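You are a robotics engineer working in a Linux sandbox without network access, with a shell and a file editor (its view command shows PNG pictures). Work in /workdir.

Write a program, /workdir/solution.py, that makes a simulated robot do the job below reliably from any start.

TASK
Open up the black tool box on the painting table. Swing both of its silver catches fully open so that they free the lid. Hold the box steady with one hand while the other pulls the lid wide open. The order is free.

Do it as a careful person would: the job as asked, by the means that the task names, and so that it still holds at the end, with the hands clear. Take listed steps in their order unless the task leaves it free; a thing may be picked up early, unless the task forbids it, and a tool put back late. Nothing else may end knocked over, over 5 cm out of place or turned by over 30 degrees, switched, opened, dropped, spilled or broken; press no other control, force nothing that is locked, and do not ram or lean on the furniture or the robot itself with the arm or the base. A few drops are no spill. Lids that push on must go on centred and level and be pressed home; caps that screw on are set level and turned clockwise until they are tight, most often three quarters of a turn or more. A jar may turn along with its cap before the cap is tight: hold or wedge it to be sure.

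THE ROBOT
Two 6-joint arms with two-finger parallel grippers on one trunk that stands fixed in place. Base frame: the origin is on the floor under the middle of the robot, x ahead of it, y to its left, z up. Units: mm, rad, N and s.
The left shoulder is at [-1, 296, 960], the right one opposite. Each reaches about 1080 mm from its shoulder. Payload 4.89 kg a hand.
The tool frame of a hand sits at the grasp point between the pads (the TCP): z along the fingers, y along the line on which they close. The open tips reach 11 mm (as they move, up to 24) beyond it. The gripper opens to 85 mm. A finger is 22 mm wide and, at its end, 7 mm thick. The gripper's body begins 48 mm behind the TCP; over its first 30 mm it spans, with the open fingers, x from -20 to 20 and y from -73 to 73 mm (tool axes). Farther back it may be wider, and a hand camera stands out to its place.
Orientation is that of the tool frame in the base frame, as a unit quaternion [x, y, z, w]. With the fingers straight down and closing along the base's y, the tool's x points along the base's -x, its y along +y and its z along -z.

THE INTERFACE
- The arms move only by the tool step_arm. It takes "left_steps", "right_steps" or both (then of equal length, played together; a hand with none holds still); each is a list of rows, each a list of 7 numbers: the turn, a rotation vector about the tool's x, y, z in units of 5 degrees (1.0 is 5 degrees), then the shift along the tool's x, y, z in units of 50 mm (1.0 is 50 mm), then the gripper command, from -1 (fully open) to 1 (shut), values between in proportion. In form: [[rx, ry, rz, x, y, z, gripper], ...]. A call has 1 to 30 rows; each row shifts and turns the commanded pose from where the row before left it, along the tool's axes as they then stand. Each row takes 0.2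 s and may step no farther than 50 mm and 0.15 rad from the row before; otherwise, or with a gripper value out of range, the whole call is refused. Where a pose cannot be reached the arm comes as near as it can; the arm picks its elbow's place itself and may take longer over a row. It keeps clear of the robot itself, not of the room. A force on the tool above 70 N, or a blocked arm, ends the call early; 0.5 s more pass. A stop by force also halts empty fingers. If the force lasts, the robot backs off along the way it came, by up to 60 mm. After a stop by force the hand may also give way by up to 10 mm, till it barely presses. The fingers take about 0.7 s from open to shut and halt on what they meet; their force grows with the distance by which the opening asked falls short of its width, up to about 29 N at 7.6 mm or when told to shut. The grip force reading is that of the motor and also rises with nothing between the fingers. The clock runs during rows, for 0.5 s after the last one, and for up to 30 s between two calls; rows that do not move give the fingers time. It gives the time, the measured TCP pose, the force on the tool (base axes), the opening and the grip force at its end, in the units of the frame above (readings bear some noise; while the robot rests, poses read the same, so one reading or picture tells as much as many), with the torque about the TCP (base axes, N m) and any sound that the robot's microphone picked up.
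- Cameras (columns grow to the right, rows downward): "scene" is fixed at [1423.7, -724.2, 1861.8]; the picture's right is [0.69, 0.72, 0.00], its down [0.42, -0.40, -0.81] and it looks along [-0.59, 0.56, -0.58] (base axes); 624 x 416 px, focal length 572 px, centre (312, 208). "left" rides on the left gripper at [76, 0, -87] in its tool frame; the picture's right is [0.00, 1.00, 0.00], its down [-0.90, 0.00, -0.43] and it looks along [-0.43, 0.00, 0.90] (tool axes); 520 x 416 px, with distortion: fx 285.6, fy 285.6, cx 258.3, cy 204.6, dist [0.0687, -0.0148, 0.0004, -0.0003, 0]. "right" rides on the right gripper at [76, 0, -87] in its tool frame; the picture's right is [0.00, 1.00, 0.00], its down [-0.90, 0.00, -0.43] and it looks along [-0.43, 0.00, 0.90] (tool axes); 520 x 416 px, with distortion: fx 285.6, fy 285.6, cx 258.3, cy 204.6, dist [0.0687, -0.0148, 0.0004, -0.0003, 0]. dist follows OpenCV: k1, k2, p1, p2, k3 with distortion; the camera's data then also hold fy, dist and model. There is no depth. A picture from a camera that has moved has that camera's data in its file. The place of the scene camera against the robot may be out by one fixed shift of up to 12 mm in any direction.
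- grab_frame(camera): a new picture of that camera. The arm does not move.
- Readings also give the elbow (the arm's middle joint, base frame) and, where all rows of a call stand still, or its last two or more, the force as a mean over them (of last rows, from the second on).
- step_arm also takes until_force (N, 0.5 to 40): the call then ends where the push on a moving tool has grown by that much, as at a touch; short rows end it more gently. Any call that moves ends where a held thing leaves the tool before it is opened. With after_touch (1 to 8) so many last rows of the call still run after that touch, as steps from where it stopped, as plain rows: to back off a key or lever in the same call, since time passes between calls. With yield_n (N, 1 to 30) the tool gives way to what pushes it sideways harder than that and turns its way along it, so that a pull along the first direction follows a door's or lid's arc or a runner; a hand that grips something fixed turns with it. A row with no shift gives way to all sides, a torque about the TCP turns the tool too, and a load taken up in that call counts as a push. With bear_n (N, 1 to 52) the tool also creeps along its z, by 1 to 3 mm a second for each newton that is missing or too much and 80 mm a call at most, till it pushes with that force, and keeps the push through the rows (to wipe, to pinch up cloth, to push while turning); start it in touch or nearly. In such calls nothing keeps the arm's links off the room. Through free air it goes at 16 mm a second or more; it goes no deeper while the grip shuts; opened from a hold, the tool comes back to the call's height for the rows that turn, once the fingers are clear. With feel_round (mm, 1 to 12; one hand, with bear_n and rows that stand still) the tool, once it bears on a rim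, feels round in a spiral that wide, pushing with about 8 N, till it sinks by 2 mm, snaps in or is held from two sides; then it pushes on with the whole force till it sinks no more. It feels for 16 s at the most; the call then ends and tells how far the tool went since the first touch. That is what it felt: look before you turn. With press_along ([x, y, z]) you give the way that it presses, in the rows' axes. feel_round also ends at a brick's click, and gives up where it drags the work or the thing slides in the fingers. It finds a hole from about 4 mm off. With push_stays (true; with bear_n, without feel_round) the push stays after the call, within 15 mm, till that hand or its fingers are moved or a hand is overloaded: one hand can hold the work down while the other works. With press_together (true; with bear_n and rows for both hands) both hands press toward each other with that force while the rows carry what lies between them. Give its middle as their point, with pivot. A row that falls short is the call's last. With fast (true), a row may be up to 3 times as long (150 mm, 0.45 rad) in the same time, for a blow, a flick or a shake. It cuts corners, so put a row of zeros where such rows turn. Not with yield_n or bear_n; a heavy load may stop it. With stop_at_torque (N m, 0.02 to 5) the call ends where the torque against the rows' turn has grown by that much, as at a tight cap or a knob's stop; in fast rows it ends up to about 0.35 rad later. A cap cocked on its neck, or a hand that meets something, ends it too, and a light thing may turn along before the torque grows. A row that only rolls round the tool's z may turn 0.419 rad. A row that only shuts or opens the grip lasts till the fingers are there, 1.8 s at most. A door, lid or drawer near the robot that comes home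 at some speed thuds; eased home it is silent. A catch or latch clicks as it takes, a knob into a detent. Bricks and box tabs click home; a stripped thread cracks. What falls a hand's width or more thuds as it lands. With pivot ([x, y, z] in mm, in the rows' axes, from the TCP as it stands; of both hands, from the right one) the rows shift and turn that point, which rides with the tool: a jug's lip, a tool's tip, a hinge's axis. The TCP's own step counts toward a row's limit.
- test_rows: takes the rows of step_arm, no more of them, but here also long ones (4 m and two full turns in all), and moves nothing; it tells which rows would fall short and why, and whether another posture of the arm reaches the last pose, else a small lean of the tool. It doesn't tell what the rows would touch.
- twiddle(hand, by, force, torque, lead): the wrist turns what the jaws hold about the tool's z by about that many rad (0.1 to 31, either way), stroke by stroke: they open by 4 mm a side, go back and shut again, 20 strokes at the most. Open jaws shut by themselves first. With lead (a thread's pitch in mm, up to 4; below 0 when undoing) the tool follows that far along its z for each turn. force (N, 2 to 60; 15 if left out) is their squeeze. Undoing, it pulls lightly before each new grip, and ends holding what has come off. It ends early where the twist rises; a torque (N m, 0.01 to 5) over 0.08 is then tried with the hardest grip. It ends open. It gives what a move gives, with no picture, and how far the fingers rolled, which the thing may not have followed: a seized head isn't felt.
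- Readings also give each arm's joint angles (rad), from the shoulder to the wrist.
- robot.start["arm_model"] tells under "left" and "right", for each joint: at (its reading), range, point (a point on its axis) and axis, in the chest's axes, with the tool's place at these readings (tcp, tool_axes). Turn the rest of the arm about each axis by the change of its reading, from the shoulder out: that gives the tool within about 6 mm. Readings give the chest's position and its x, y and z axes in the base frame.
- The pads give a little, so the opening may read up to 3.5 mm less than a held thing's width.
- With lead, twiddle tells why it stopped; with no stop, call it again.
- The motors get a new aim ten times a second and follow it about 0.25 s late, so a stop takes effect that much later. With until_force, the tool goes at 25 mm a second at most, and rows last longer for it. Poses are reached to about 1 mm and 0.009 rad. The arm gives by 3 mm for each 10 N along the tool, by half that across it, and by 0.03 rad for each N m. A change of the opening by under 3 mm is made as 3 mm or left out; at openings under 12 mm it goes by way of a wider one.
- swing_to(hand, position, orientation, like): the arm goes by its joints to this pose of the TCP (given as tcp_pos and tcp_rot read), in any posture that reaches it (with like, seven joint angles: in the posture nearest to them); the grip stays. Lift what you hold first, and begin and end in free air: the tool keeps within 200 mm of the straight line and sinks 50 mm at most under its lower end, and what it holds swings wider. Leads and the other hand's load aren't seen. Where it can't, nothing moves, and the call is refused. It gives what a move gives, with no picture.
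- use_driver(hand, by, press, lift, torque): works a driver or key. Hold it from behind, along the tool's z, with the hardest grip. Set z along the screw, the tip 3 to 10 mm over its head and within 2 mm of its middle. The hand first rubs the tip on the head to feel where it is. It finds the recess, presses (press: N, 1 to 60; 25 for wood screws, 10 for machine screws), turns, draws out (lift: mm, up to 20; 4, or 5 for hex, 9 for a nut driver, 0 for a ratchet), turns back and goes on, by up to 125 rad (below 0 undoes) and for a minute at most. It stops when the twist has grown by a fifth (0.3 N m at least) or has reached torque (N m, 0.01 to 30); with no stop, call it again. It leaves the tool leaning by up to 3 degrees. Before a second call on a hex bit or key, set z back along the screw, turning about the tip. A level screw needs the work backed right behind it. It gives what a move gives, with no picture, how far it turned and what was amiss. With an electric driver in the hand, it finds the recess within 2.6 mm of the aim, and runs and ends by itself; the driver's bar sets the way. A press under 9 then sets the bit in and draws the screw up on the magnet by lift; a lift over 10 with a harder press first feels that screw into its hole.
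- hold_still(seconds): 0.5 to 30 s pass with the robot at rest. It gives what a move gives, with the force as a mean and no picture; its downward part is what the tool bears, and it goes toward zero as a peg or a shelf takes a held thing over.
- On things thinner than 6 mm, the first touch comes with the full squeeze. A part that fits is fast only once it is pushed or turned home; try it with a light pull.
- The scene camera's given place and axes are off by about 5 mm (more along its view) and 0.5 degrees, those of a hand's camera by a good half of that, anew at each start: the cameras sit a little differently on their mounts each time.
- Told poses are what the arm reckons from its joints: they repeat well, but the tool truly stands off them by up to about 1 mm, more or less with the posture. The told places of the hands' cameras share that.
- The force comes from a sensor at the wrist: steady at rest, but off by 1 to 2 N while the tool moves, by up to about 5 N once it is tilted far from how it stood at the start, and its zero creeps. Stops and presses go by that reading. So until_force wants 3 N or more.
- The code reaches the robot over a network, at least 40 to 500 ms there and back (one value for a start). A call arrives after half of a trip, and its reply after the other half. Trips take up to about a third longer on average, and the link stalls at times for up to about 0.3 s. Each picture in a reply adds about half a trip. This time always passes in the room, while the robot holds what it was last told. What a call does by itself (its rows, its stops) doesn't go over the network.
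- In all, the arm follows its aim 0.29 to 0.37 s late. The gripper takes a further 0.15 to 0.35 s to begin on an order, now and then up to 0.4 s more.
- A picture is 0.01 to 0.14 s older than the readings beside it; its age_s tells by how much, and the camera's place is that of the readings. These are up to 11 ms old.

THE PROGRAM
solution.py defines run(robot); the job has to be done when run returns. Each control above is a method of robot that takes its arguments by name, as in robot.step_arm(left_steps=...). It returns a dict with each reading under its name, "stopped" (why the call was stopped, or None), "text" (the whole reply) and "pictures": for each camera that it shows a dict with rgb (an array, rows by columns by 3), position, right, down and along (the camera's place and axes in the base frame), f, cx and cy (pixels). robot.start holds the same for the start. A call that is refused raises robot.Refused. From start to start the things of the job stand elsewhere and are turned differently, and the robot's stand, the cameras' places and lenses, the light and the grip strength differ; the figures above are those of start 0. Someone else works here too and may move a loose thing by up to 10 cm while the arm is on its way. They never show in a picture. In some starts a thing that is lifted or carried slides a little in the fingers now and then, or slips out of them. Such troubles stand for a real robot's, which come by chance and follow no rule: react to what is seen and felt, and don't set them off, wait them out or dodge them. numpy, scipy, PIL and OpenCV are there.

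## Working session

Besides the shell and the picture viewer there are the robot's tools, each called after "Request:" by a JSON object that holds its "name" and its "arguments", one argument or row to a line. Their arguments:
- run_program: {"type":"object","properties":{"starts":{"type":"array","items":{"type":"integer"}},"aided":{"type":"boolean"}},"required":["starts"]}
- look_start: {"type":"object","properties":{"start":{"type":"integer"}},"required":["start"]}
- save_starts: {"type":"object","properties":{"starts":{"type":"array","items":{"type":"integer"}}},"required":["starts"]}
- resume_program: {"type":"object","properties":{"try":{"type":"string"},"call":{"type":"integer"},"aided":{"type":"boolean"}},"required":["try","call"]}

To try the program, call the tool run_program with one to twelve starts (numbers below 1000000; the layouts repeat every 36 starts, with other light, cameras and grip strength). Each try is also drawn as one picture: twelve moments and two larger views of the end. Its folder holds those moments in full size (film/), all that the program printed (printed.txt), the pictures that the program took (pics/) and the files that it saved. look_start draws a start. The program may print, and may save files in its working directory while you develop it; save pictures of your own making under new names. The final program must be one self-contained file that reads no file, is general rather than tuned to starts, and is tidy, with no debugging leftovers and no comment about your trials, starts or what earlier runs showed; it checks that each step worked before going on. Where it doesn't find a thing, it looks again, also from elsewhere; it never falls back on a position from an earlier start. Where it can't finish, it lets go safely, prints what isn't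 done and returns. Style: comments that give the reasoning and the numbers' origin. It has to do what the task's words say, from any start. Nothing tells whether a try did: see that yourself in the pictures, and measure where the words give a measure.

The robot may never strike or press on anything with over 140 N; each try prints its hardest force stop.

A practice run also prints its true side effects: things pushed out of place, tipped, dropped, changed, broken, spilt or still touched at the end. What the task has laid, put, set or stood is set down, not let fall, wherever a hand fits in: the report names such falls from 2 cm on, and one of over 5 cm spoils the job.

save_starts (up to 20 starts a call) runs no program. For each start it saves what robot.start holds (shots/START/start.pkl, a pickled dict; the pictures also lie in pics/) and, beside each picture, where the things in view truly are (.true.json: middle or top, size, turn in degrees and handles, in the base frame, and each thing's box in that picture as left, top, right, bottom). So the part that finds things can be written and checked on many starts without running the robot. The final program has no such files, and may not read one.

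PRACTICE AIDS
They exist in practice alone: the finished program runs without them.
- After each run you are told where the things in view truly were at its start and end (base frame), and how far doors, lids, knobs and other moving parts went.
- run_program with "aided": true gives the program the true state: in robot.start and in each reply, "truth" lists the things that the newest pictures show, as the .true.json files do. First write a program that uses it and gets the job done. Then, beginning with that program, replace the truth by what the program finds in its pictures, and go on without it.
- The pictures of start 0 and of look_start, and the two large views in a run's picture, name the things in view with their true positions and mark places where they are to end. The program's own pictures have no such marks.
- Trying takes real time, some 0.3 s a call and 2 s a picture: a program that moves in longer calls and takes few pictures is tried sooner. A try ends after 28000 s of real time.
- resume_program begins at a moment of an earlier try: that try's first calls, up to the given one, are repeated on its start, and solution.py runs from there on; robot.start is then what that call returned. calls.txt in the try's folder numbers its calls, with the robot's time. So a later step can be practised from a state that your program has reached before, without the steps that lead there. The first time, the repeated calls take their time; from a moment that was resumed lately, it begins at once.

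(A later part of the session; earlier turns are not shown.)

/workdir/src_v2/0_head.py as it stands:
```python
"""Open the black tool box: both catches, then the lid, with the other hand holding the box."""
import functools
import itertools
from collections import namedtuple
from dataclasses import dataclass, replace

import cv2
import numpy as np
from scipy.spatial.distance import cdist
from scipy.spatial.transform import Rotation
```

```bash
cd /workdir && cat src/0_head.py src/a_model.py src/b_moves.py
```

```text
"""Open the black tool box: both catches, then the lid, with the other hand holding the box."""
import contextlib
import functools
import itertools
from collections import namedtuple
from dataclasses import dataclass, replace

import cv2
import numpy as np
from scipy.spatial import ConvexHull
from scipy.spatial.distance import cdist
from scipy.spatial.transform import Rotation

# --------------------------------------------------------------------------------------
# Frames. Lengths are in mm, forces in N, and angles in degrees except for joint angles.
# --------------------------------------------------------------------------------------
HANDS = ("left", "right")
OTHER = {"left": "right", "right": "left"}
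X, Y, Z = np.eye(3)


def unit(v):
    v = np.asarray(v, float)
    return v / np.linalg.norm(v, axis=-1, keepdims=True)


def dot(a, b):
    return np.sum(a * b, axis=-1)


def spin(axis, degrees):
    return Rotation.from_rotvec(unit(axis) * np.radians(degrees)).as_matrix()


def pose(axes=np.eye(3), place=(0, 0, 0)):
    T = np.eye(4)
    T[:3, :3], T[:3, 3] = axes, place
    return T


def shifted(T, by):
    return pose(place=by) @ T


def carry(T, points):
    return np.asarray(points, float) @ T[:3, :3].T + T[:3, 3]


def axes_from(z, x):
    """Tool axes with the fingers along z and the camera's side as near to x as can be."""
    z = unit(z)
    y = unit(np.cross(z, x))
    return np.column_stack([np.cross(y, z), y, z])


# --------------------------------------------------------------------------------------
# The tool box, in its own frame: origin on the table under its middle, x along its length,
# y toward the catches, z up. The sizes were measured with the fingertips and hand cameras.
# --------------------------------------------------------------------------------------
TABLE_Z = 880.0
# The table's near edge lies 525 to 580 mm ahead of the robot, depending on how that is stood.
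TABLE_EDGE = 580.0
HALF_LENGTH, HALF_WIDTH, RIM_Z, LID_TOP_Z = 230.0, 100.0, 163.5, 219.5
WALL = 4.0
HINGE = np.array([0.0, -106.0, 164.0])
LID_OPEN, TOPPLE = 105.0, 72.0
HANDLE_Z, HANDLE_RADIUS = 227.0, 11.0
CATCH_X = (-129.0, 129.0)
CATCH_PIVOT = np.array([0.0, 104.5, 128.0])
CATCH_OPEN = 70.0
TAB = np.array([0.0, 117.0, 193.0])
LIP_Y = 106.0


def hinged(point, degrees):
    R = spin(X, degrees)
    return pose(R, point - R @ point)


def lid_at(degrees):
    return hinged(HINGE, degrees)


def catch_at(x, degrees):
    return shifted(hinged(CATCH_PIVOT, -degrees), x * X)


def box_frame(x, y, heading, z=TABLE_Z):
    return pose(spin(Z, heading), (x, y, z))


def offset(a, b):
    """How far two places of the box lie apart: of its middle in mm, and its turn in degrees."""
    d = np.linalg.inv(a) @ b
    return np.hypot(d[0, 3], d[1, 3]), np.degrees(np.arctan2(d[1, 0], d[0, 0]))


def corner_shift(a, b):
    shift, turn = offset(a, b)
    return shift + HALF_LENGTH * np.radians(abs(turn))


def gap_to_block(points, low, high):
    """Signed distance from points to an upright block."""
    out = np.abs(points - np.add(low, high) / 2) - np.subtract(high, low) / 2
    return np.linalg.norm(np.maximum(out, 0), axis=-1) + np.minimum(out.max(axis=-1), 0)


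def gap_to_body(points):
    return gap_to_block(points, (-HALF_LENGTH, -HALF_WIDTH, 0), (HALF_LENGTH, HALF_WIDTH, RIM_Z))


def gap_to_lid(points, degrees):
    """Rows of points, each against the lid at its own angle."""
    a = np.radians(np.reshape(degrees, (-1, 1)))
    y, z = points[..., 1] - HINGE[1], points[..., 2] - HINGE[2]
    y, z = y * np.cos(a) + z * np.sin(a) + HINGE[1], z * np.cos(a) - y * np.sin(a) + HINGE[2]
    # The lid's walls lean inward by 5 mm over its height.
    lean = np.clip((z - RIM_Z) / (LID_TOP_Z - RIM_Z), 0, 1) * 5
    p = np.stack([np.abs(points[..., 0]) + lean, np.abs(y) + lean, z], axis=-1)
    shell = gap_to_block(p, (-HALF_LENGTH, -HALF_WIDTH, RIM_Z), (HALF_LENGTH, HALF_WIDTH, LID_TOP_Z))
    bar = np.stack([np.maximum(p[..., 0] - 90, 0), y, z - HANDLE_Z], axis=-1)
    return np.minimum(shell, np.linalg.norm(bar, axis=-1) - HANDLE_RADIUS)


def gap_to_catch(points, x, degrees):
    return gap_to_block(carry(np.linalg.inv(catch_at(x, degrees)), points),
                        (-24, 103, 124), (24, 125, 195))


def gap_to_room(points, box):
    """Distance to the table, what lies on it, and the post between the arms.

    Near the box there are only flat things (dishes and sponges, under 40 mm). The drill, the
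    bottle and the like (up to 270 mm) stand on the far part of the table, over 280 mm from the box.
    """
    local = carry(np.linalg.inv(box), points)
    height = local[..., 2]
    away = np.hypot(np.maximum(np.abs(local[..., 0]) - HALF_LENGTH, 0),
                    np.maximum(np.abs(local[..., 1]) - HALF_WIDTH, 0))
    tall = np.maximum(height - 270, np.maximum(280 - away, 850 - points[..., 0]))
    post = np.hypot(points[..., 0] + 65, points[..., 1]) - 35
    flat = np.maximum(height - 45, 880 - points[..., 0])
    return np.min([height - 15, flat, tall, post], axis=0)


# --------------------------------------------------------------------------------------
# The arms. Link lengths and joint ranges are those of robot.start["arm_model"]; the left
# arm is the mirror image of the right one. All of these take stacks of poses or postures.
# --------------------------------------------------------------------------------------
ARM_BASE = np.array([60.0, -420.0, 960.0])
UPPER_ARM, FOREARM, WRIST_SIDE, WRIST_DROP, WRIST_TO_TCP = 425.0, 392.0, 134.0, 100.0, 242.0
MIRROR = {"right": np.array([1.0, 1.0, 1.0]), "left": np.array([1.0, -1.0, 1.0])}
# The joint ranges, narrowed so that neither the elbow nor the wrist is ever stretched straight.
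JOINT_LOW = np.array([-1.6, -1.0, 0.24, -1.14, 0.24, -3.05])
JOINT_HIGH = np.array([1.6, 1.8, 2.7, 4.75, 2.9, 3.05])


def arm_plane(heading):
    flat = np.zeros_like(heading)
    return (np.stack([np.cos(heading), np.sin(heading), flat], axis=-1),
            np.stack([-np.sin(heading), np.cos(heading), flat], axis=-1))


def skeleton(hand, q):
    """The tool's poses, and balls (centres, radii) that fill the arm's links."""
    q = np.atleast_2d(q)
    out, side = arm_plane(q[:, 0])
    sin, cos = lambda a: np.sin(a)[:, None], lambda a: np.cos(a)[:, None]
    elbow = ARM_BASE + UPPER_ARM * (sin(q[:, 1]) * out + cos(q[:, 1]) * Z)
    wrist1 = elbow + FOREARM * (sin(q[:, 1] + q[:, 2]) * out + cos(q[:, 1] + q[:, 2]) * Z)
    wrist2 = wrist1 + WRIST_SIDE * side
    tilt = q[:, 1] + q[:, 2] - q[:, 3]
    link = cos(tilt) * out - sin(tilt) * Z
    wrist3 = wrist2 + WRIST_DROP * link
    z = (-sin(tilt) * out - cos(tilt) * Z) * sin(q[:, 4]) + side * cos(q[:, 4])
    x = -link * cos(q[:, 5]) - np.cross(z, link) * sin(q[:, 5])
    links = ((ARM_BASE + 138 * side, elbow + 138 * side, 56, 7),
             (elbow - 10 * side, elbow + 150 * side, 62, 3),
             (elbow + 7 * side, wrist1 + 7 * side, 45, 9),
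             (wrist1 - 28 * side, wrist2, 48, 4),
             (wrist2 - 25 * link, wrist3, 47, 4),
             (wrist3 - 25 * z, wrist3 + 100 * z, 44, 4))
    centres = np.stack([a + (b - a) * s for a, b, _, n in links for s in np.linspace(0, 1, n)], axis=1)
    radii = np.concatenate([[r] * n for _, _, r, n in links])
    m = MIRROR[hand]
    T = np.tile(np.eye(4), (len(q), 1, 1))
    T[:, :3, 0], T[:, :3, 1], T[:, :3, 2] = x * m, np.cross(z * m, x * m), z * m
    T[:, :3, 3] = (wrist3 + WRIST_TO_TCP * z) * m
    return T, centres * m, radii


def postures(hand, T):
    """Joint angles (elbow up, wrist as at the start) and the slack to the nearest joint limit."""
    T = np.reshape(T, (-1, 4, 4))
    x, z, place = (T[:, :3, i] * MIRROR[hand] for i in (0, 2, 3))
    wrist3 = place - WRIST_TO_TCP * z - ARM_BASE
    radius = np.maximum(np.hypot(wrist3[:, 0], wrist3[:, 1]), WRIST_SIDE)
    heading = np.arctan2(wrist3[:, 1], wrist3[:, 0]) - np.arcsin(WRIST_SIDE / radius)
    out, side = arm_plane(heading)
    tilt = np.arctan2(-dot(z, out), -z[:, 2])
    link = np.cos(tilt)[:, None] * out - np.sin(tilt)[:, None] * Z
    wrist1 = wrist3 - WRIST_DROP * link
    ahead, up = dot(wrist1, out), wrist1[:, 2]
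    bend = np.arccos(np.clip((ahead ** 2 + up ** 2 - UPPER_ARM ** 2 - FOREARM ** 2)
                             / (2 * UPPER_ARM * FOREARM), -1, 1))
    lift = np.arctan2(ahead, up) - np.arctan2(FOREARM * np.sin(bend), UPPER_ARM + FOREARM * np.cos(bend))
    q = np.stack([heading, lift, bend, (lift + bend - tilt + 1.34) % (2 * np.pi) - 1.34,
                  np.arccos(np.clip(dot(z, side), -1, 1)),
                  np.arctan2(-dot(x, np.cross(z, link)), -dot(x, link))], axis=-1)
    return q, np.minimum(q - JOINT_LOW, JOINT_HIGH - q).min(axis=-1)


def tip_reach(opening):
    """How far the tips stand beyond the TCP: they ride on 57.5 mm links, from 11 mm when open."""
    return np.sqrt(57.5 ** 2 - (opening / 2 - 5.5) ** 2) - 33


@functools.lru_cache(maxsize=None)
def hand_balls(opening):
    """Balls (x, y, z, radius) that fill the gripper and its camera. The pads come first."""
    pad, tip = opening / 2, tip_reach(opening)
    knuckle = (55 + 7 * opening / 85, -63 - 24 * opening / 85)
    quarter = ((8, pad + 4, tip - 3, 3.5), (7, pad + 4.5, tip - 14, 4.5), (6.5, pad + 5.5, tip - 27, 5.5),
               (13, pad + 8, tip - 44, 7), (7, pad + 26, tip - 51, 7), (7, pad + 16, tip - 42, 7),
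               (13, pad / 2 + 10, tip / 2 - 61, 8), (5, *knuckle, 10),
               (6, (pad + 26 + knuckle[0]) / 2, (tip - 51 + knuckle[1]) / 2, 8))
    balls = [(sx * x, sy * y, z, r) for x, y, z, r in quarter for sx in (1, -1) for sy in (1, -1)]
    balls += [(0, 18, -70, 22), (0, -18, -70, 22), (0, 0, -112, 40),
              (84, 0, -100, 28), (52, 0, -125, 22), (-47, 0, -112, 22)]
    return np.array(balls)


# The balls of arm_balls, by part.
PADS, GRIPPER, LINKS, WRIST = slice(0, 12), slice(0, 42), slice(42, None), 68
UPPER_LINKS, BELOW_SHOULDER, BULK = slice(42, 61), np.r_[0:42, 49:73], np.r_[0, 36:42, 50:73]


def arm_balls(hand, q, opening):
    """Centres and radii of the balls of gripper and arm, for each posture."""
    T, centres, radii = skeleton(hand, q)
    grip = np.array([hand_balls(round(float(w))) for w in np.broadcast_to(opening, len(T))])
    placed = np.einsum("nij,nkj->nki", T[:, :3, :3], grip[..., :3]) + T[:, None, :3, 3]
    return np.concatenate([placed, centres], axis=1), np.concatenate([grip[0, :, 3], radii])


def gap_between(a, b):
    """The least distance between two sets of balls, over all their postures."""
    (ca, ra), (cb, rb) = a, b
    return float((cdist(ca.reshape(-1, 3), cb.reshape(-1, 3))
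                  - np.tile(ra, len(ca))[:, None] - np.tile(rb, len(cb))).min())


# --------------------------------------------------------------------------------------
# Manoeuvres, in the box's frame. Each comes in many variants of the hand's lean and roll;
# keys() gives the poses by which the planner judges a variant. The first key is where the
# hand waits and takes its last look, and the last key is where it is clear of the box again.
# --------------------------------------------------------------------------------------
Key = namedtuple("Key", "pose opening lid touch", defaults=(0.0, 0.0, ""))
STAND_OFF = 55.0


def arc(first, last, step):
    """Values from just after the first up to the last."""
    return np.linspace(first, last, int(abs(last - first) / step) + 2)[1:]


# The lid is eased to just short of its stop, where its weight holds it.
LAST_SWING = (*arc(60, 98, 2.5), *arc(98, LID_OPEN - 1, 1))


def backed(T, by):
    return shifted(T, -by * T[:3, 2])


def fingertip(axes, point, toward):
    """The pose that puts the foremost spot of the shut fingertips (22 by 14 mm) at a point."""
    side = np.clip(axes.T @ toward / 0.15, -1, 1)
    return pose(axes, point - axes @ (11 * side[0], 7 * side[1], tip_reach(0)))


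def leaning_axes(leans, headings, rolls):
    """Fingers that point down, leaning by each amount toward each side, with each roll."""
    for lean in leans:
        for heading in np.arange(headings if lean else 1) * 360 / headings:
            for roll in np.arange(rolls) * 360 / rolls:
                yield lean, spin(Z, heading) @ spin(Y, 180 - lean) @ spin(Z, roll)


@dataclass(eq=False)
class LidPress:
    """Shut fingertips bear on the closed lid. The empty box would tip over as a catch is pulled."""
    axes: np.ndarray
    spot: np.ndarray
    cost: float

    @classmethod
    def variants(cls, x):
        # Behind the handle the press has the longest lever against tipping forward.
        return [cls(axes, np.array([along, across, LID_TOP_Z]),
                    lean / 90 + abs(along - x) / 500 + (across + 50) / 300)
                for lean, axes in leaning_axes((0, 25, 40, 55), 8, 6)
                for along in (-130, -50, 50, 130) for across in (-50, 45) if abs(along - x) < 200]

    def at(self, height):
        return fingertip(self.axes, self.spot + height * Z, -Z)

    def keys(self):
        return [Key(self.at(STAND_OFF)), Key(self.at(0), touch="lid"), Key(self.at(STAND_OFF))]


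@dataclass(eq=False)
class CatchStroke:
    """Shut fingertips drag a catch off its keeper by its top, then push it down from behind."""
    axes: np.ndarray
    x: float
    cost: float
    SNAPPED, FREED = 12.0, 45.0

    @classmethod
    def variants(cls, x):
        return [cls(axes, x, lean / 90) for lean, axes in leaning_axes((0, 12, 22, 32, 42, 52), 16, 12)]

    def on_tab(self, degrees, height=0.0):
        return fingertip(self.axes, carry(catch_at(self.x, degrees), TAB) + height * Z, -Z)

    def behind(self, degrees, height=0.0):
        # 58 mm from the pivot is 8 mm inside the circle of the catch's hook.
        point = carry(catch_at(self.x, degrees), CATCH_PIVOT + 58 * Z) + height * Z
        return fingertip(self.axes, point, catch_at(0, 55)[:3, 1])

    def keys(self):
        poses = [self.on_tab(0), self.on_tab(self.FREED), self.behind(37), self.behind(56), self.behind(78)]
        return [Key(self.on_tab(0, STAND_OFF)), *(Key(T, touch="catch") for T in poses),
                Key(self.behind(70, 100))]


@dataclass(eq=False)
class RimHold:
    """Shut fingertips brace a wall till the lid stands ajar, then bear down on the bare rim.

    The body is too wide for the jaws, and the closed lid covers all of its rim.
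    """
    axes: np.ndarray
    spot: np.ndarray
    inward: np.ndarray
    ajar: float
    cost: float

    @classmethod
    def variants(cls):
        spots = [((s * HALF_LENGTH, y), -s * X) for s in (1, -1) for y in (72, 35, -5)]
        spots += [((s * 195, HALF_WIDTH), -Y) for s in (1, -1)]
        found = []
        for (place, inward), yaw, dip, roll, gap in itertools.product(
                spots, range(-56, 57, 14), (8, 16, 26, 36), (0, 90, 180, 270), (44, 60)):
            z = spin(Z, yaw) @ inward * np.cos(np.radians(dip)) - Z * np.sin(np.radians(dip))
            ajar = np.degrees(np.arctan2(gap, place[1] - HINGE[1]))
            found.append(cls(axes_from(z, Z) @ spin(Z, roll), np.array([*place, RIM_Z]), inward, ajar,
                             abs(yaw) / 100 + abs(dip - 16) / 50 + 0.4 * bool(roll) + ajar / 12))
        return found

    def at_wall(self, depth):
        # 14 mm under the rim the wall stands at its full width, and the lid passes the fingers.
        return fingertip(self.axes, self.spot - 14 * Z + depth * self.inward, self.inward)

    def over_rim(self, depth, height=7.0):
        return fingertip(self.axes, self.spot + (WALL + depth) * self.inward + height * Z, -Z)

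    def on_rim(self, height):
        # The fingers cross the rim's inner edge 13 mm behind their tips.
        return backed(self.over_rim(0, height), -13)

    def keys(self):
        return [Key(self.at_wall(-STAND_OFF)), Key(self.at_wall(0), touch="body"),
                *(Key(T, lid=self.ajar, touch="body") for T in (self.over_rim(-18), self.over_rim(0), self.on_rim(7))),
                *(Key(self.on_rim(0), lid=self.ajar + more, touch="body") for more in (0, 20, 40)),
                Key(self.over_rim(-STAND_OFF - 8, 22), lid=LID_OPEN)]


@dataclass(eq=False)
class HandleGrip:
    """The jaws take the bar on the lid and turn with it.

    The bar lies close on the lid, so the hand can lean far along it, but hardly across it.
    """
    grip: np.ndarray
    up: np.ndarray
    lids: tuple
    cost: float
    OPENING, HELD = 46.0, (17.0, 27.0)

    @classmethod
    def variants(cls, lids):
        found = []
        for along, lean, tilt, roll in itertools.product(
                (-50, -25, 0, 25, 50), range(-60, 61, 5), (-7, 0, 7), (0, 180)):
            axes, up = spin(X, tilt) @ spin(Y, 180 - lean) @ spin(Z, roll), spin(X, tilt) @ Z
            # The pads reach as far round the bar as the lid lets them: to 2 mm above it.
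            corner = (11 * np.clip(-axes[2, 0] / 0.15, -1, 1), 0, tip_reach(2 * HANDLE_RADIUS))
            point = (along, 0, HANDLE_Z) - (HANDLE_Z - LID_TOP_Z - 2 - 18 * abs(up[1])) * up
            found.append(cls(pose(axes, point - axes @ corner), up, lids,
                             0.6 * (lean / 60) ** 2 + abs(tilt) / 10 + abs(along) / 200))
        return found

    def at(self, degrees, height=0.0):
        return lid_at(degrees) @ shifted(self.grip, height * self.up)

    def legs(self, ajar):
        return [[Key(self.at(a), 0, a) for a in angles]
                for angles in (arc(0, ajar, 1.2), arc(ajar, 60, 2.5), LAST_SWING)]

    def way_out(self, degrees):
        return Key(self.at(degrees, STAND_OFF if degrees < TOPPLE else 36), self.OPENING, degrees)

    def keys(self):
        first, last = self.lids[0], self.lids[-1]
        return [self.way_out(first),
                *(Key(self.at(a), self.OPENING if a in (first, last) else 22, a, "lid") for a in self.lids),
                self.way_out(last)]


@dataclass(eq=False)
class LipLift:
    """From the front, one fingertip lifts the lid by its lip and then goes under its edge.

    As the lid rises, its front wall leans over between the jaws. They pinch it before the lid's
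    weight passes over the hinge.
    """
    along: float
    yaw: float
    dips: tuple
    roll: float
    cost: float
    PINCH_AT, PINCHED, HELD = 60.0, 11.0, (2.5, 25.0)
    SEATED, INSIDE, DEEP = 7.0, 16.0, 28.0

    @classmethod
    def variants(cls):
        dips = ((4, -8, 15), (12, -8, 15), (12, 0, 15), (18, 0, 15), (18, 0, 28))
        return [cls(along, yaw, dip, roll,
                    abs(yaw) / 60 + abs(along) / 100 + dip[0] / 60 + (dip[1] + 8) / 20 + (dip[2] - 15) / 50)
                for along, yaw, dip, roll in itertools.product((-18, 0, 18), range(-45, 46, 5), dips, (0, 180))]

    def opening(self, degrees):
        # Wide enough for the wall where it passes the upper fingertip, with 10 mm to spare.
        return float(np.interp(degrees, (15, 30, 45, 55, self.PINCH_AT), (83, 70, 48, 34, 30)))

    def at(self, degrees, depth, opening, drop=0.0):
        """The lower pad lies under the edge of the lid, its tip so deep behind the lip."""
        # The wall stands a little lower than the lip. The tip passes that step only if it points
        # down by 15 degrees more than the lid does.
        dip = np.interp(degrees, (8, 25, self.PINCH_AT, LID_OPEN), (23, *self.dips))
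        level, span = spin(X, dip), LIP_Y - HALF_WIDTH + WALL
        axes = level @ spin(Z, self.yaw) @ np.column_stack([X, Z, -Y])
        corner = (-11 * np.clip(self.yaw / 10, -1, 1), -opening / 2, tip_reach(opening))
        edge = carry(lid_at(degrees), (self.along, HALF_WIDTH - WALL, HINGE[2]))
        tip = edge + level @ (0, span - depth, span * min(np.sin(np.radians(degrees - dip)), 0) - drop)
        return pose(axes @ spin(Z, self.roll), tip - axes @ corner)

    def under(self, degrees, depth, drop=0.0):
        wide = self.opening(degrees)
        return Key(self.at(degrees, depth, wide, drop), wide, degrees, "body lid")

    def legs(self, ajar):
        # From 4.5 degrees on, the gap over the rim has room for the finger.
        return [[self.under(a, np.interp(a, (4.5, 8), (self.SEATED, self.INSIDE))) for a in arc(0, ajar, 1)],
                [*(self.under(a, np.interp(a, (25, 45), (self.INSIDE, self.DEEP))) for a in arc(ajar, self.PINCH_AT, 2.5)),
                 *[Key(self.at(self.PINCH_AT, self.DEEP, self.PINCHED), 0, self.PINCH_AT)] * 5],
                [Key(self.at(a, self.DEEP, self.PINCHED), 0, a) for a in LAST_SWING]]

    def way_out(self, degrees):
        if degrees < TOPPLE:
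            return self.under(degrees, -STAND_OFF, 6)._replace(touch="")
        return Key(self.at(degrees, -STAND_OFF, 40, 14), 40, degrees)

    def keys(self):
        return [self.way_out(0), self.under(0, 6, 6), self.under(8, self.INSIDE), self.under(25, self.INSIDE),
                self.under(45, self.DEEP), self.under(self.PINCH_AT, self.DEEP),
                *(Key(self.at(a, self.DEEP, self.PINCHED), self.PINCHED, a, "body lid")
                  for a in (self.PINCH_AT, 75, 90, LID_OPEN)),
                self.way_out(LID_OPEN)]
```

```bash
cd /workdir && cat src/c_plan.py src/d_arms.py src/e_views.py
```

```text
# --------------------------------------------------------------------------------------
# Planning: which hand does what, in which variant, and how it gets there.
# --------------------------------------------------------------------------------------
@dataclass
class Scene:
    """What is believed of the box."""
    box: np.ndarray
    lid: float = 0.0
    catches: tuple = (0.0, 0.0)


def gap_to_box(points, lid, catches):
    gaps = [gap_to_body(points), gap_to_lid(points, lid)]
    return np.min(gaps + [gap_to_catch(points, x, a) for x, a in zip(CATCH_X, catches)], axis=0)


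def gripper_gaps(keys, catches):
    """For each key, the gripper's distance to the box, but for the pads to what they are to touch."""
    balls = np.array([hand_balls(round(k.opening)) for k in keys])
    T = np.array([k.pose for k in keys])
    points = np.einsum("nij,nkj->nki", T[:, :3, :3], balls[..., :3]) + T[:, None, :3, 3]
    parts = [("body", gap_to_body(points)), ("lid", gap_to_lid(points, [k.lid for k in keys]))]
    parts += [("catch", gap_to_catch(points, x, a)) for x, a in zip(CATCH_X, catches)]
    for name, gaps in parts:
        gaps[np.array([name in k.touch for k in keys]), PADS] = np.inf
    return np.min([gaps - balls[..., 3] for _, gaps in parts], axis=(0, 2))


def arm_gaps(hand, q, opening, scene, lid):
    """The balls of each posture, and their least distance to anything but the box, or the
    links' to the box."""
    centres, radii = arm_balls(hand, q, opening)
    links = carry(np.linalg.inv(scene.box), centres[:, LINKS])
    own = np.linalg.norm(centres[:, 36:42, None] - centres[:, None, UPPER_LINKS], axis=-1)
    gaps = (gap_to_box(links, lid, scene.catches) - radii[LINKS],
            (gap_to_room(centres, scene.box) - radii)[:, BELOW_SHOULDER],
            (own - radii[36:42, None] - radii[UPPER_LINKS]).min(axis=-1) + 5)
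    return centres, radii, np.min([g.min(axis=-1) for g in gaps], axis=0)


class Family:
    """The variants of a manoeuvre in which the gripper keeps clear of the box."""

    def __init__(self, variants, catches, nearest=0.0):
        self.nearest = nearest
        keys = [v.keys() for v in variants]
        gap = gripper_gaps([k for ks in keys for k in ks], catches).reshape(len(keys), -1).min(axis=1)
        kept = np.flatnonzero(gap > 3)
        self.variants = [variants[i] for i in kept]
        self.merit = np.minimum(gap[kept], 9) / 6 - [v.cost for v in self.variants]
        self.poses = np.array([[k.pose for k in keys[i]] for i in kept])
        self.openings = np.array([k.opening for k in keys[0]])
        self.lids = np.array([[k.lid for k in keys[i]] for i in kept])

    def options(self, hand, scene):
        """The variants that this arm can carry out, best first."""
        n = len(self.openings)
        poses = scene.box @ self.poses
        q, slack = postures(hand, poses)
        q, slack = q.reshape(-1, n, 6), slack.reshape(-1, n).min(axis=1)
        # A joint that jumps between two keys has wrapped round, or passes a singular posture.
        smooth = np.abs(np.diff(q, axis=1)).max(axis=(1, 2)) < 0.9
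        kept = np.flatnonzero(smooth & (slack > 0.05) & (poses[:, 1, 0, 3] > self.nearest))
        if not len(kept):
            return []
        centres, radii, gaps = arm_gaps(hand, q[kept].reshape(-1, 6), np.tile(self.openings, len(kept)),
                                        scene, self.lids[kept])
        found = [Option(hand, self.variants[i], self.merit[i] + min(slack[i], 0.35) * 5 + min(gap, 40) / 25,
                        q[i], (balls, radii))
                 for i, balls, gap in zip(kept, centres.reshape(len(kept), n, -1, 3), gaps.reshape(-1, n).min(axis=1))
                 if gap > 10]
        return sorted(found, key=lambda o: -o.merit)


# Hands high and wide apart, fingers down.
PARKED = np.array([-0.25, -0.15, 1.05, 0.9, np.pi / 2, 0.0])
Option = namedtuple("Option", "hand how merit q balls")
Plan = namedtuple("Plan", "merit worker holder")


def best_pair(working, holding, scene):
    """The best way to share a step between the hands, or None."""
    best = None
    for hand in HANDS:
        workers = working.options(hand, scene)
        holders = holding.options(OTHER[hand], scene) if workers else []
        if not holders:
            continue
        radii = holders[0].balls[1][BULK]
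        rough = np.array([b.balls[0][1, BULK] for b in holders]).reshape(-1, 3)
        for a in workers:
            if best and a.merit + holders[0].merit <= best.merit:
                break
            # A quick test with a part of the balls spares the full one for most pairs.
            gaps = np.min([(cdist(rough, c[BULK]) - radii).min(axis=1) for c in a.balls[0][1::2]], axis=0)
            for i in np.flatnonzero((gaps.reshape(len(holders), -1) - radii).min(axis=1) > 35):
                b = holders[i]
                if best and a.merit + b.merit <= best.merit:
                    break
                gap = gap_between(a.balls, b.balls)
                merit = a.merit + b.merit - max(70 - gap, 0) / 50
                if gap > 35 and (best is None or merit > best.merit):
                    best = Plan(merit, a, b)
    return best


def route(hand, start, goal, opening, scene, other):
    """Postures that lead from start to goal, clear of everything and of the other arm's balls."""
    def gaps(q):
        centres, radii, gap = arm_gaps(hand, q, opening, scene, scene.lid)
        gripper = carry(np.linalg.inv(scene.box), centres[:, GRIPPER])
        to_box = gap_to_box(gripper, scene.lid, scene.catches) - radii[GRIPPER]
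        to_other = (cdist(centres.reshape(-1, 3), other[0][0]) - other[1]).min(axis=1).reshape(len(q), -1) - radii
        # Where the wrist passes over the arm's base, the arm would swing round into another posture.
        ahead = dot(centres[:, WRIST] * MIRROR[hand] - ARM_BASE, arm_plane(q[:, 0])[0])
        return np.min([gap, to_box.min(axis=1), to_other.min(axis=1) - 15, ahead - 70], axis=0)

    def line(a, b):
        return np.linspace(a, b, int(np.abs(b - a).max() / 0.04) + 2)

    at_start, at_goal = gaps(np.array([start, goal])) - 3
    rng = np.random.default_rng(0)
    for attempt in range(600):
        # Straight at first, then by way of one or two postures farther and farther off that line.
        shares = np.sort(rng.uniform(0, 1, (min(attempt, 1 + attempt % 2), 1)), axis=0)
        stops = start + shares * (goal - start) + rng.normal(0, min(0.15 + attempt / 250, 0.8), (len(shares), 6))
        stops = [start, *np.clip(stops, JOINT_LOW + 0.1, JOINT_HIGH - 0.1), goal]
        q = np.concatenate([line(a, b) for a, b in zip(stops, stops[1:])])
        # 45 mm is wanted, less only near an end that lies nearer to something.
        wanted = np.minimum(at_start + 40 * np.abs(q - start).max(axis=1), at_goal + 40 * np.abs(q - goal).max(axis=1))
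        wanted = np.minimum(wanted, 45 if attempt < 300 else 25)
        if np.all(gaps(q[::5]) >= wanted[::5]) and np.all(gaps(q) >= wanted):
            return q
    return None


def around(box):
    """A place, and those at which a box may well land when it is slid there."""
    return [box, *(shifted(box, 4 * X) @ pose(spin(Z, turn)) for turn in (-2, 2))]


class Planner:
    def __init__(self):
        swung = (CATCH_OPEN, CATCH_OPEN)
        self.strokes = [Family(CatchStroke.variants(x), swung) for x in CATCH_X]
        # A press beyond the table's edge would tip the box off it.
        self.presses = [Family(LidPress.variants(x), (0, 0), TABLE_EDGE + 20) for x in CATCH_X]
        self.lifts = [Family(HandleGrip.variants((0, 15, 30, 45, 60, 75, 90, LID_OPEN)), swung),
                      Family(LipLift.variants(), swung)]
        self.holds = Family(RimHold.variants(), swung)
        self.carries = Family(HandleGrip.variants((0,)), (0, 0))

    def catch(self, index, scene):
        return best_pair(self.strokes[index], self.presses[index], scene)

    def lid(self, box):
        scene = Scene(box, 0.0, (CATCH_OPEN, CATCH_OPEN))
        plans = [best_pair(lifts, self.holds, scene) for lifts in self.lifts]
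        return max(filter(None, plans), key=lambda p: p.merit, default=None)

    def slide(self, scene, target):
        """The best grip on the handle that serves both where the box is and where it is to go."""
        found = []
        for hand in HANDS:
            parked = arm_balls(OTHER[hand], PARKED, 0)
            there = {o.how: o for o in self.carries.options(hand, replace(scene, box=target))}
            found += [(min(o.merit, there[o.how].merit), o) for o in self.carries.options(hand, scene)
                      if o.how in there and np.abs(o.q - there[o.how].q).max() < 0.9
                      and min(gap_between(parked, p.balls) for p in (o, there[o.how])) > 35]
        return max(found, key=lambda f: f[0], default=(0, None))[1]

    def place_for_catches(self, scene, rest):
        """The place nearest to the resting place at which the shut catches are well in reach."""
        shut = [i for i in (0, 1) if scene.catches[i] < CATCH_OPEN]
        # The box's middle stays 85 mm within the table's edge.
        for x, aside in itertools.product(arc(rest[0, 3], TABLE_EDGE + 85, 22), (0, -40, 40)):
            box = shifted(rest, (x - rest[0, 3], aside, 0))
            plans = (self.catch(i, replace(scene, box=near)) for near in around(box) for i in shut)
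            if all(p and p.merit > 5.5 for p in plans) and self.slide(scene, box):
                return box
        return None

    def resting_place(self, home):
        """Where the lid is opened and the box stays: its own place, unless the arms can't share
        the work there. Then it is the least bit aside, well within 5 cm and 30 degrees."""
        shifts = ((0, 0), (-28, 0), (-20, 20), (-20, -20), (0, 28), (0, -28))
        nudges = sorted(itertools.product(shifts, (0, -7, 7, -13, 13, -19, 19)),
                        key=lambda n: np.hypot(*n[0]) / 28 + abs(n[1]) / 10)
        best = -np.inf, home
        for shift, turn in nudges:
            box = shifted(home, (*shift, 0)) @ pose(spin(Z, turn))
            plans = list(itertools.takewhile(bool, map(self.lid, around(box))))
            if len(plans) == 3:
                return box
            if plans and plans[0].merit + len(plans) > best[0]:
                best = plans[0].merit + len(plans), box
        return best[1]


# --------------------------------------------------------------------------------------
# The robot's calls, in terms of poses in the base frame.
# --------------------------------------------------------------------------------------
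class Setback(Exception):
    """A step didn't go as planned. The hands draw back, and the step is tried anew."""


class Arms:
    def __init__(self, robot):
        self.robot, self.reading = robot, robot.start
        self.opening = {hand: self.width(hand) for hand in HANDS}
        self.aim = {}

    def pose(self, hand):
        return pose(Rotation.from_quat(self.reading[hand + "_tcp_rot"]).as_matrix(), self.reading[hand + "_tcp_pos"])

    def joints(self, hand):
        return np.delete(self.reading[hand + "_joint angles"], 2)

    def force(self, hand):
        return np.array(self.reading[hand + "_contact_force"])

    def width(self, hand):
        return self.reading[hand + "_grip_width"]

    def balls(self, hand):
        return arm_balls(hand, self.joints(hand), self.width(hand))

    def move(self, ways, step=40.0, loaded=False, **options):
        """Lead hands through their (pose, opening) lists together; tell whether they weren't stopped.

        Rows count from the commanded pose. That is the measured one unless the hand bears a load
        and has given way under it; then it is the aim of the move before.
        """
        at = {hand: self.aim[hand] if loaded else self.pose(hand) for hand in ways}
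        rows = {hand: [] for hand in ways}
        for targets in zip(*ways.values()):
            legs = {hand: (Rotation.from_matrix(at[hand][:3, :3].T @ T[:3, :3]).as_rotvec(), T[:3, 3] - at[hand][:3, 3])
                    for hand, (T, _) in zip(ways, targets)}
            n = int(max(max(np.linalg.norm(turn) / 0.12, np.linalg.norm(shift) / step)
                        for turn, shift in legs.values())) + 1
            for hand, (T, opening) in zip(ways, targets):
                turn, shift = legs[hand]
                for i in range(n):
                    axes = at[hand][:3, :3] @ Rotation.from_rotvec(turn * i / n).as_matrix()
                    rows[hand].append([*(np.degrees(turn) / 5 / n).tolist(), *(axes.T @ shift / 50 / n).tolist(),
                                       float(np.clip(1 - opening / 42.5, -1, 1))])
                at[hand], self.opening[hand] = T, opening
        self.aim.update(at)
        for i in range(0, max(map(len, rows.values())), 30):
            self.reading = self.robot.step_arm(**{hand + "_steps": r[i:i + 30] for hand, r in rows.items()}, **options)
            if self.reading["stopped"]:
                self.aim.update({hand: self.pose(hand) for hand in ways})
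                return False
        return True

    def go(self, hand, poses, opening=None, **options):
        opening = self.opening[hand] if opening is None else opening
        return self.move({hand: [(T, opening) for T in poses]}, **options)

    def grip(self, hand, opening, loaded=False):
        self.go(hand, [self.aim[hand] if loaded else self.pose(hand)] * 4, opening, loaded=loaded)

    def bear(self, hand, toward, newtons, then=(), settle=10, **options):
        """Push with a set force, for some rows on the spot and then through the given poses."""
        T = self.pose(hand)
        return self.go(hand, [T] * settle + list(then), bear_n=float(newtons),
                       press_along=(T[:3, :3].T @ toward).tolist(), **options)

    def travel(self, hand, goal, opening, scene):
        """Go through free air to a posture."""
        widest = max(opening, self.width(hand))
        q = route(hand, self.joints(hand), goal, widest, scene, self.balls(OTHER[hand]))
        if q is None:
            raise Setback(f"no free way for the {hand} arm")
        # The arm lags behind quick rows, so four more let it come to rest for pictures and fine moves.
        poses = skeleton(hand, np.vstack([q[2:-1:2], *[goal] * 5]))[0]
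        if not self.go(hand, poses, opening, step=48) or np.abs(self.joints(hand) - goal).max() > 0.15:
            raise Setback(f"the {hand} arm didn't arrive")

    def park(self, scene):
        def send(hand):
            if np.abs(self.joints(hand) - PARKED).max() > 0.05:
                self.travel(hand, PARKED, self.opening[hand], scene)

        # The arm that has turned farther inward is likelier to be in the other's way, so it goes first.
        first, second = sorted(HANDS, key=lambda h: -self.joints(h)[0])
        with contextlib.suppress(Setback):
            send(first)
        send(second)
        send(first)


# --------------------------------------------------------------------------------------
# Seeing.
# --------------------------------------------------------------------------------------
# The hand camera in the tool's frame; its axes are the picture's right, down and along.
HAND_CAMERA = pose(np.column_stack([Y, unit((-0.9, 0, -0.43)), unit((-0.43, 0, 0.9))]), (76, 0, -87))


def viewpoints(hand, scene, turn=0):
    """Two postures from which a hand's camera sees the box, rolled half a turn against each other.

    The errors of the camera's mount then act in opposite ways, and so can be told from the box's place.
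    """
    aim = scene.box[:3, 3] + 140 * Z
    toward = np.degrees(np.arctan2(*(ARM_BASE * MIRROR[hand] - aim)[1::-1]))
    poses, costs = [], []
    for side, rise, distance, roll in itertools.product(
            (-25, 0, 25), (40, 50, 60, 70), (540, 600), np.arange(0, 180, 30)):
        along = -spin(Z, toward + side) @ spin(Y, -rise) @ X
        for half in (0, 180):
            # The box is put 3 degrees above the picture's middle, clear of the fingers.
            axes = axes_from(along, np.cross(along, Z)) @ spin(Z, roll + half) @ spin(X, -3)
            poses.append(pose(axes, aim - distance * along) @ np.linalg.inv(HAND_CAMERA))
        costs.append((70 - rise) / 40 + distance / 200 + abs(side - turn) / 60)
    q, slack = postures(hand, poses)
    centres, radii, gaps = arm_gaps(hand, q, 85, scene, scene.lid)
    parked = arm_balls(OTHER[hand], PARKED, 85)
    gaps = np.minimum(gaps, [gap_between((c[None], radii), parked) - 25 for c in centres])
    merit = np.where((slack > 0.1) & (gaps > 30), np.minimum(slack, 0.35) * 3, -np.inf).reshape(-1, 2).min(axis=1) - costs
    return q.reshape(-1, 2, 6)[np.argmax(merit)] if np.isfinite(merit.max()) else []
```

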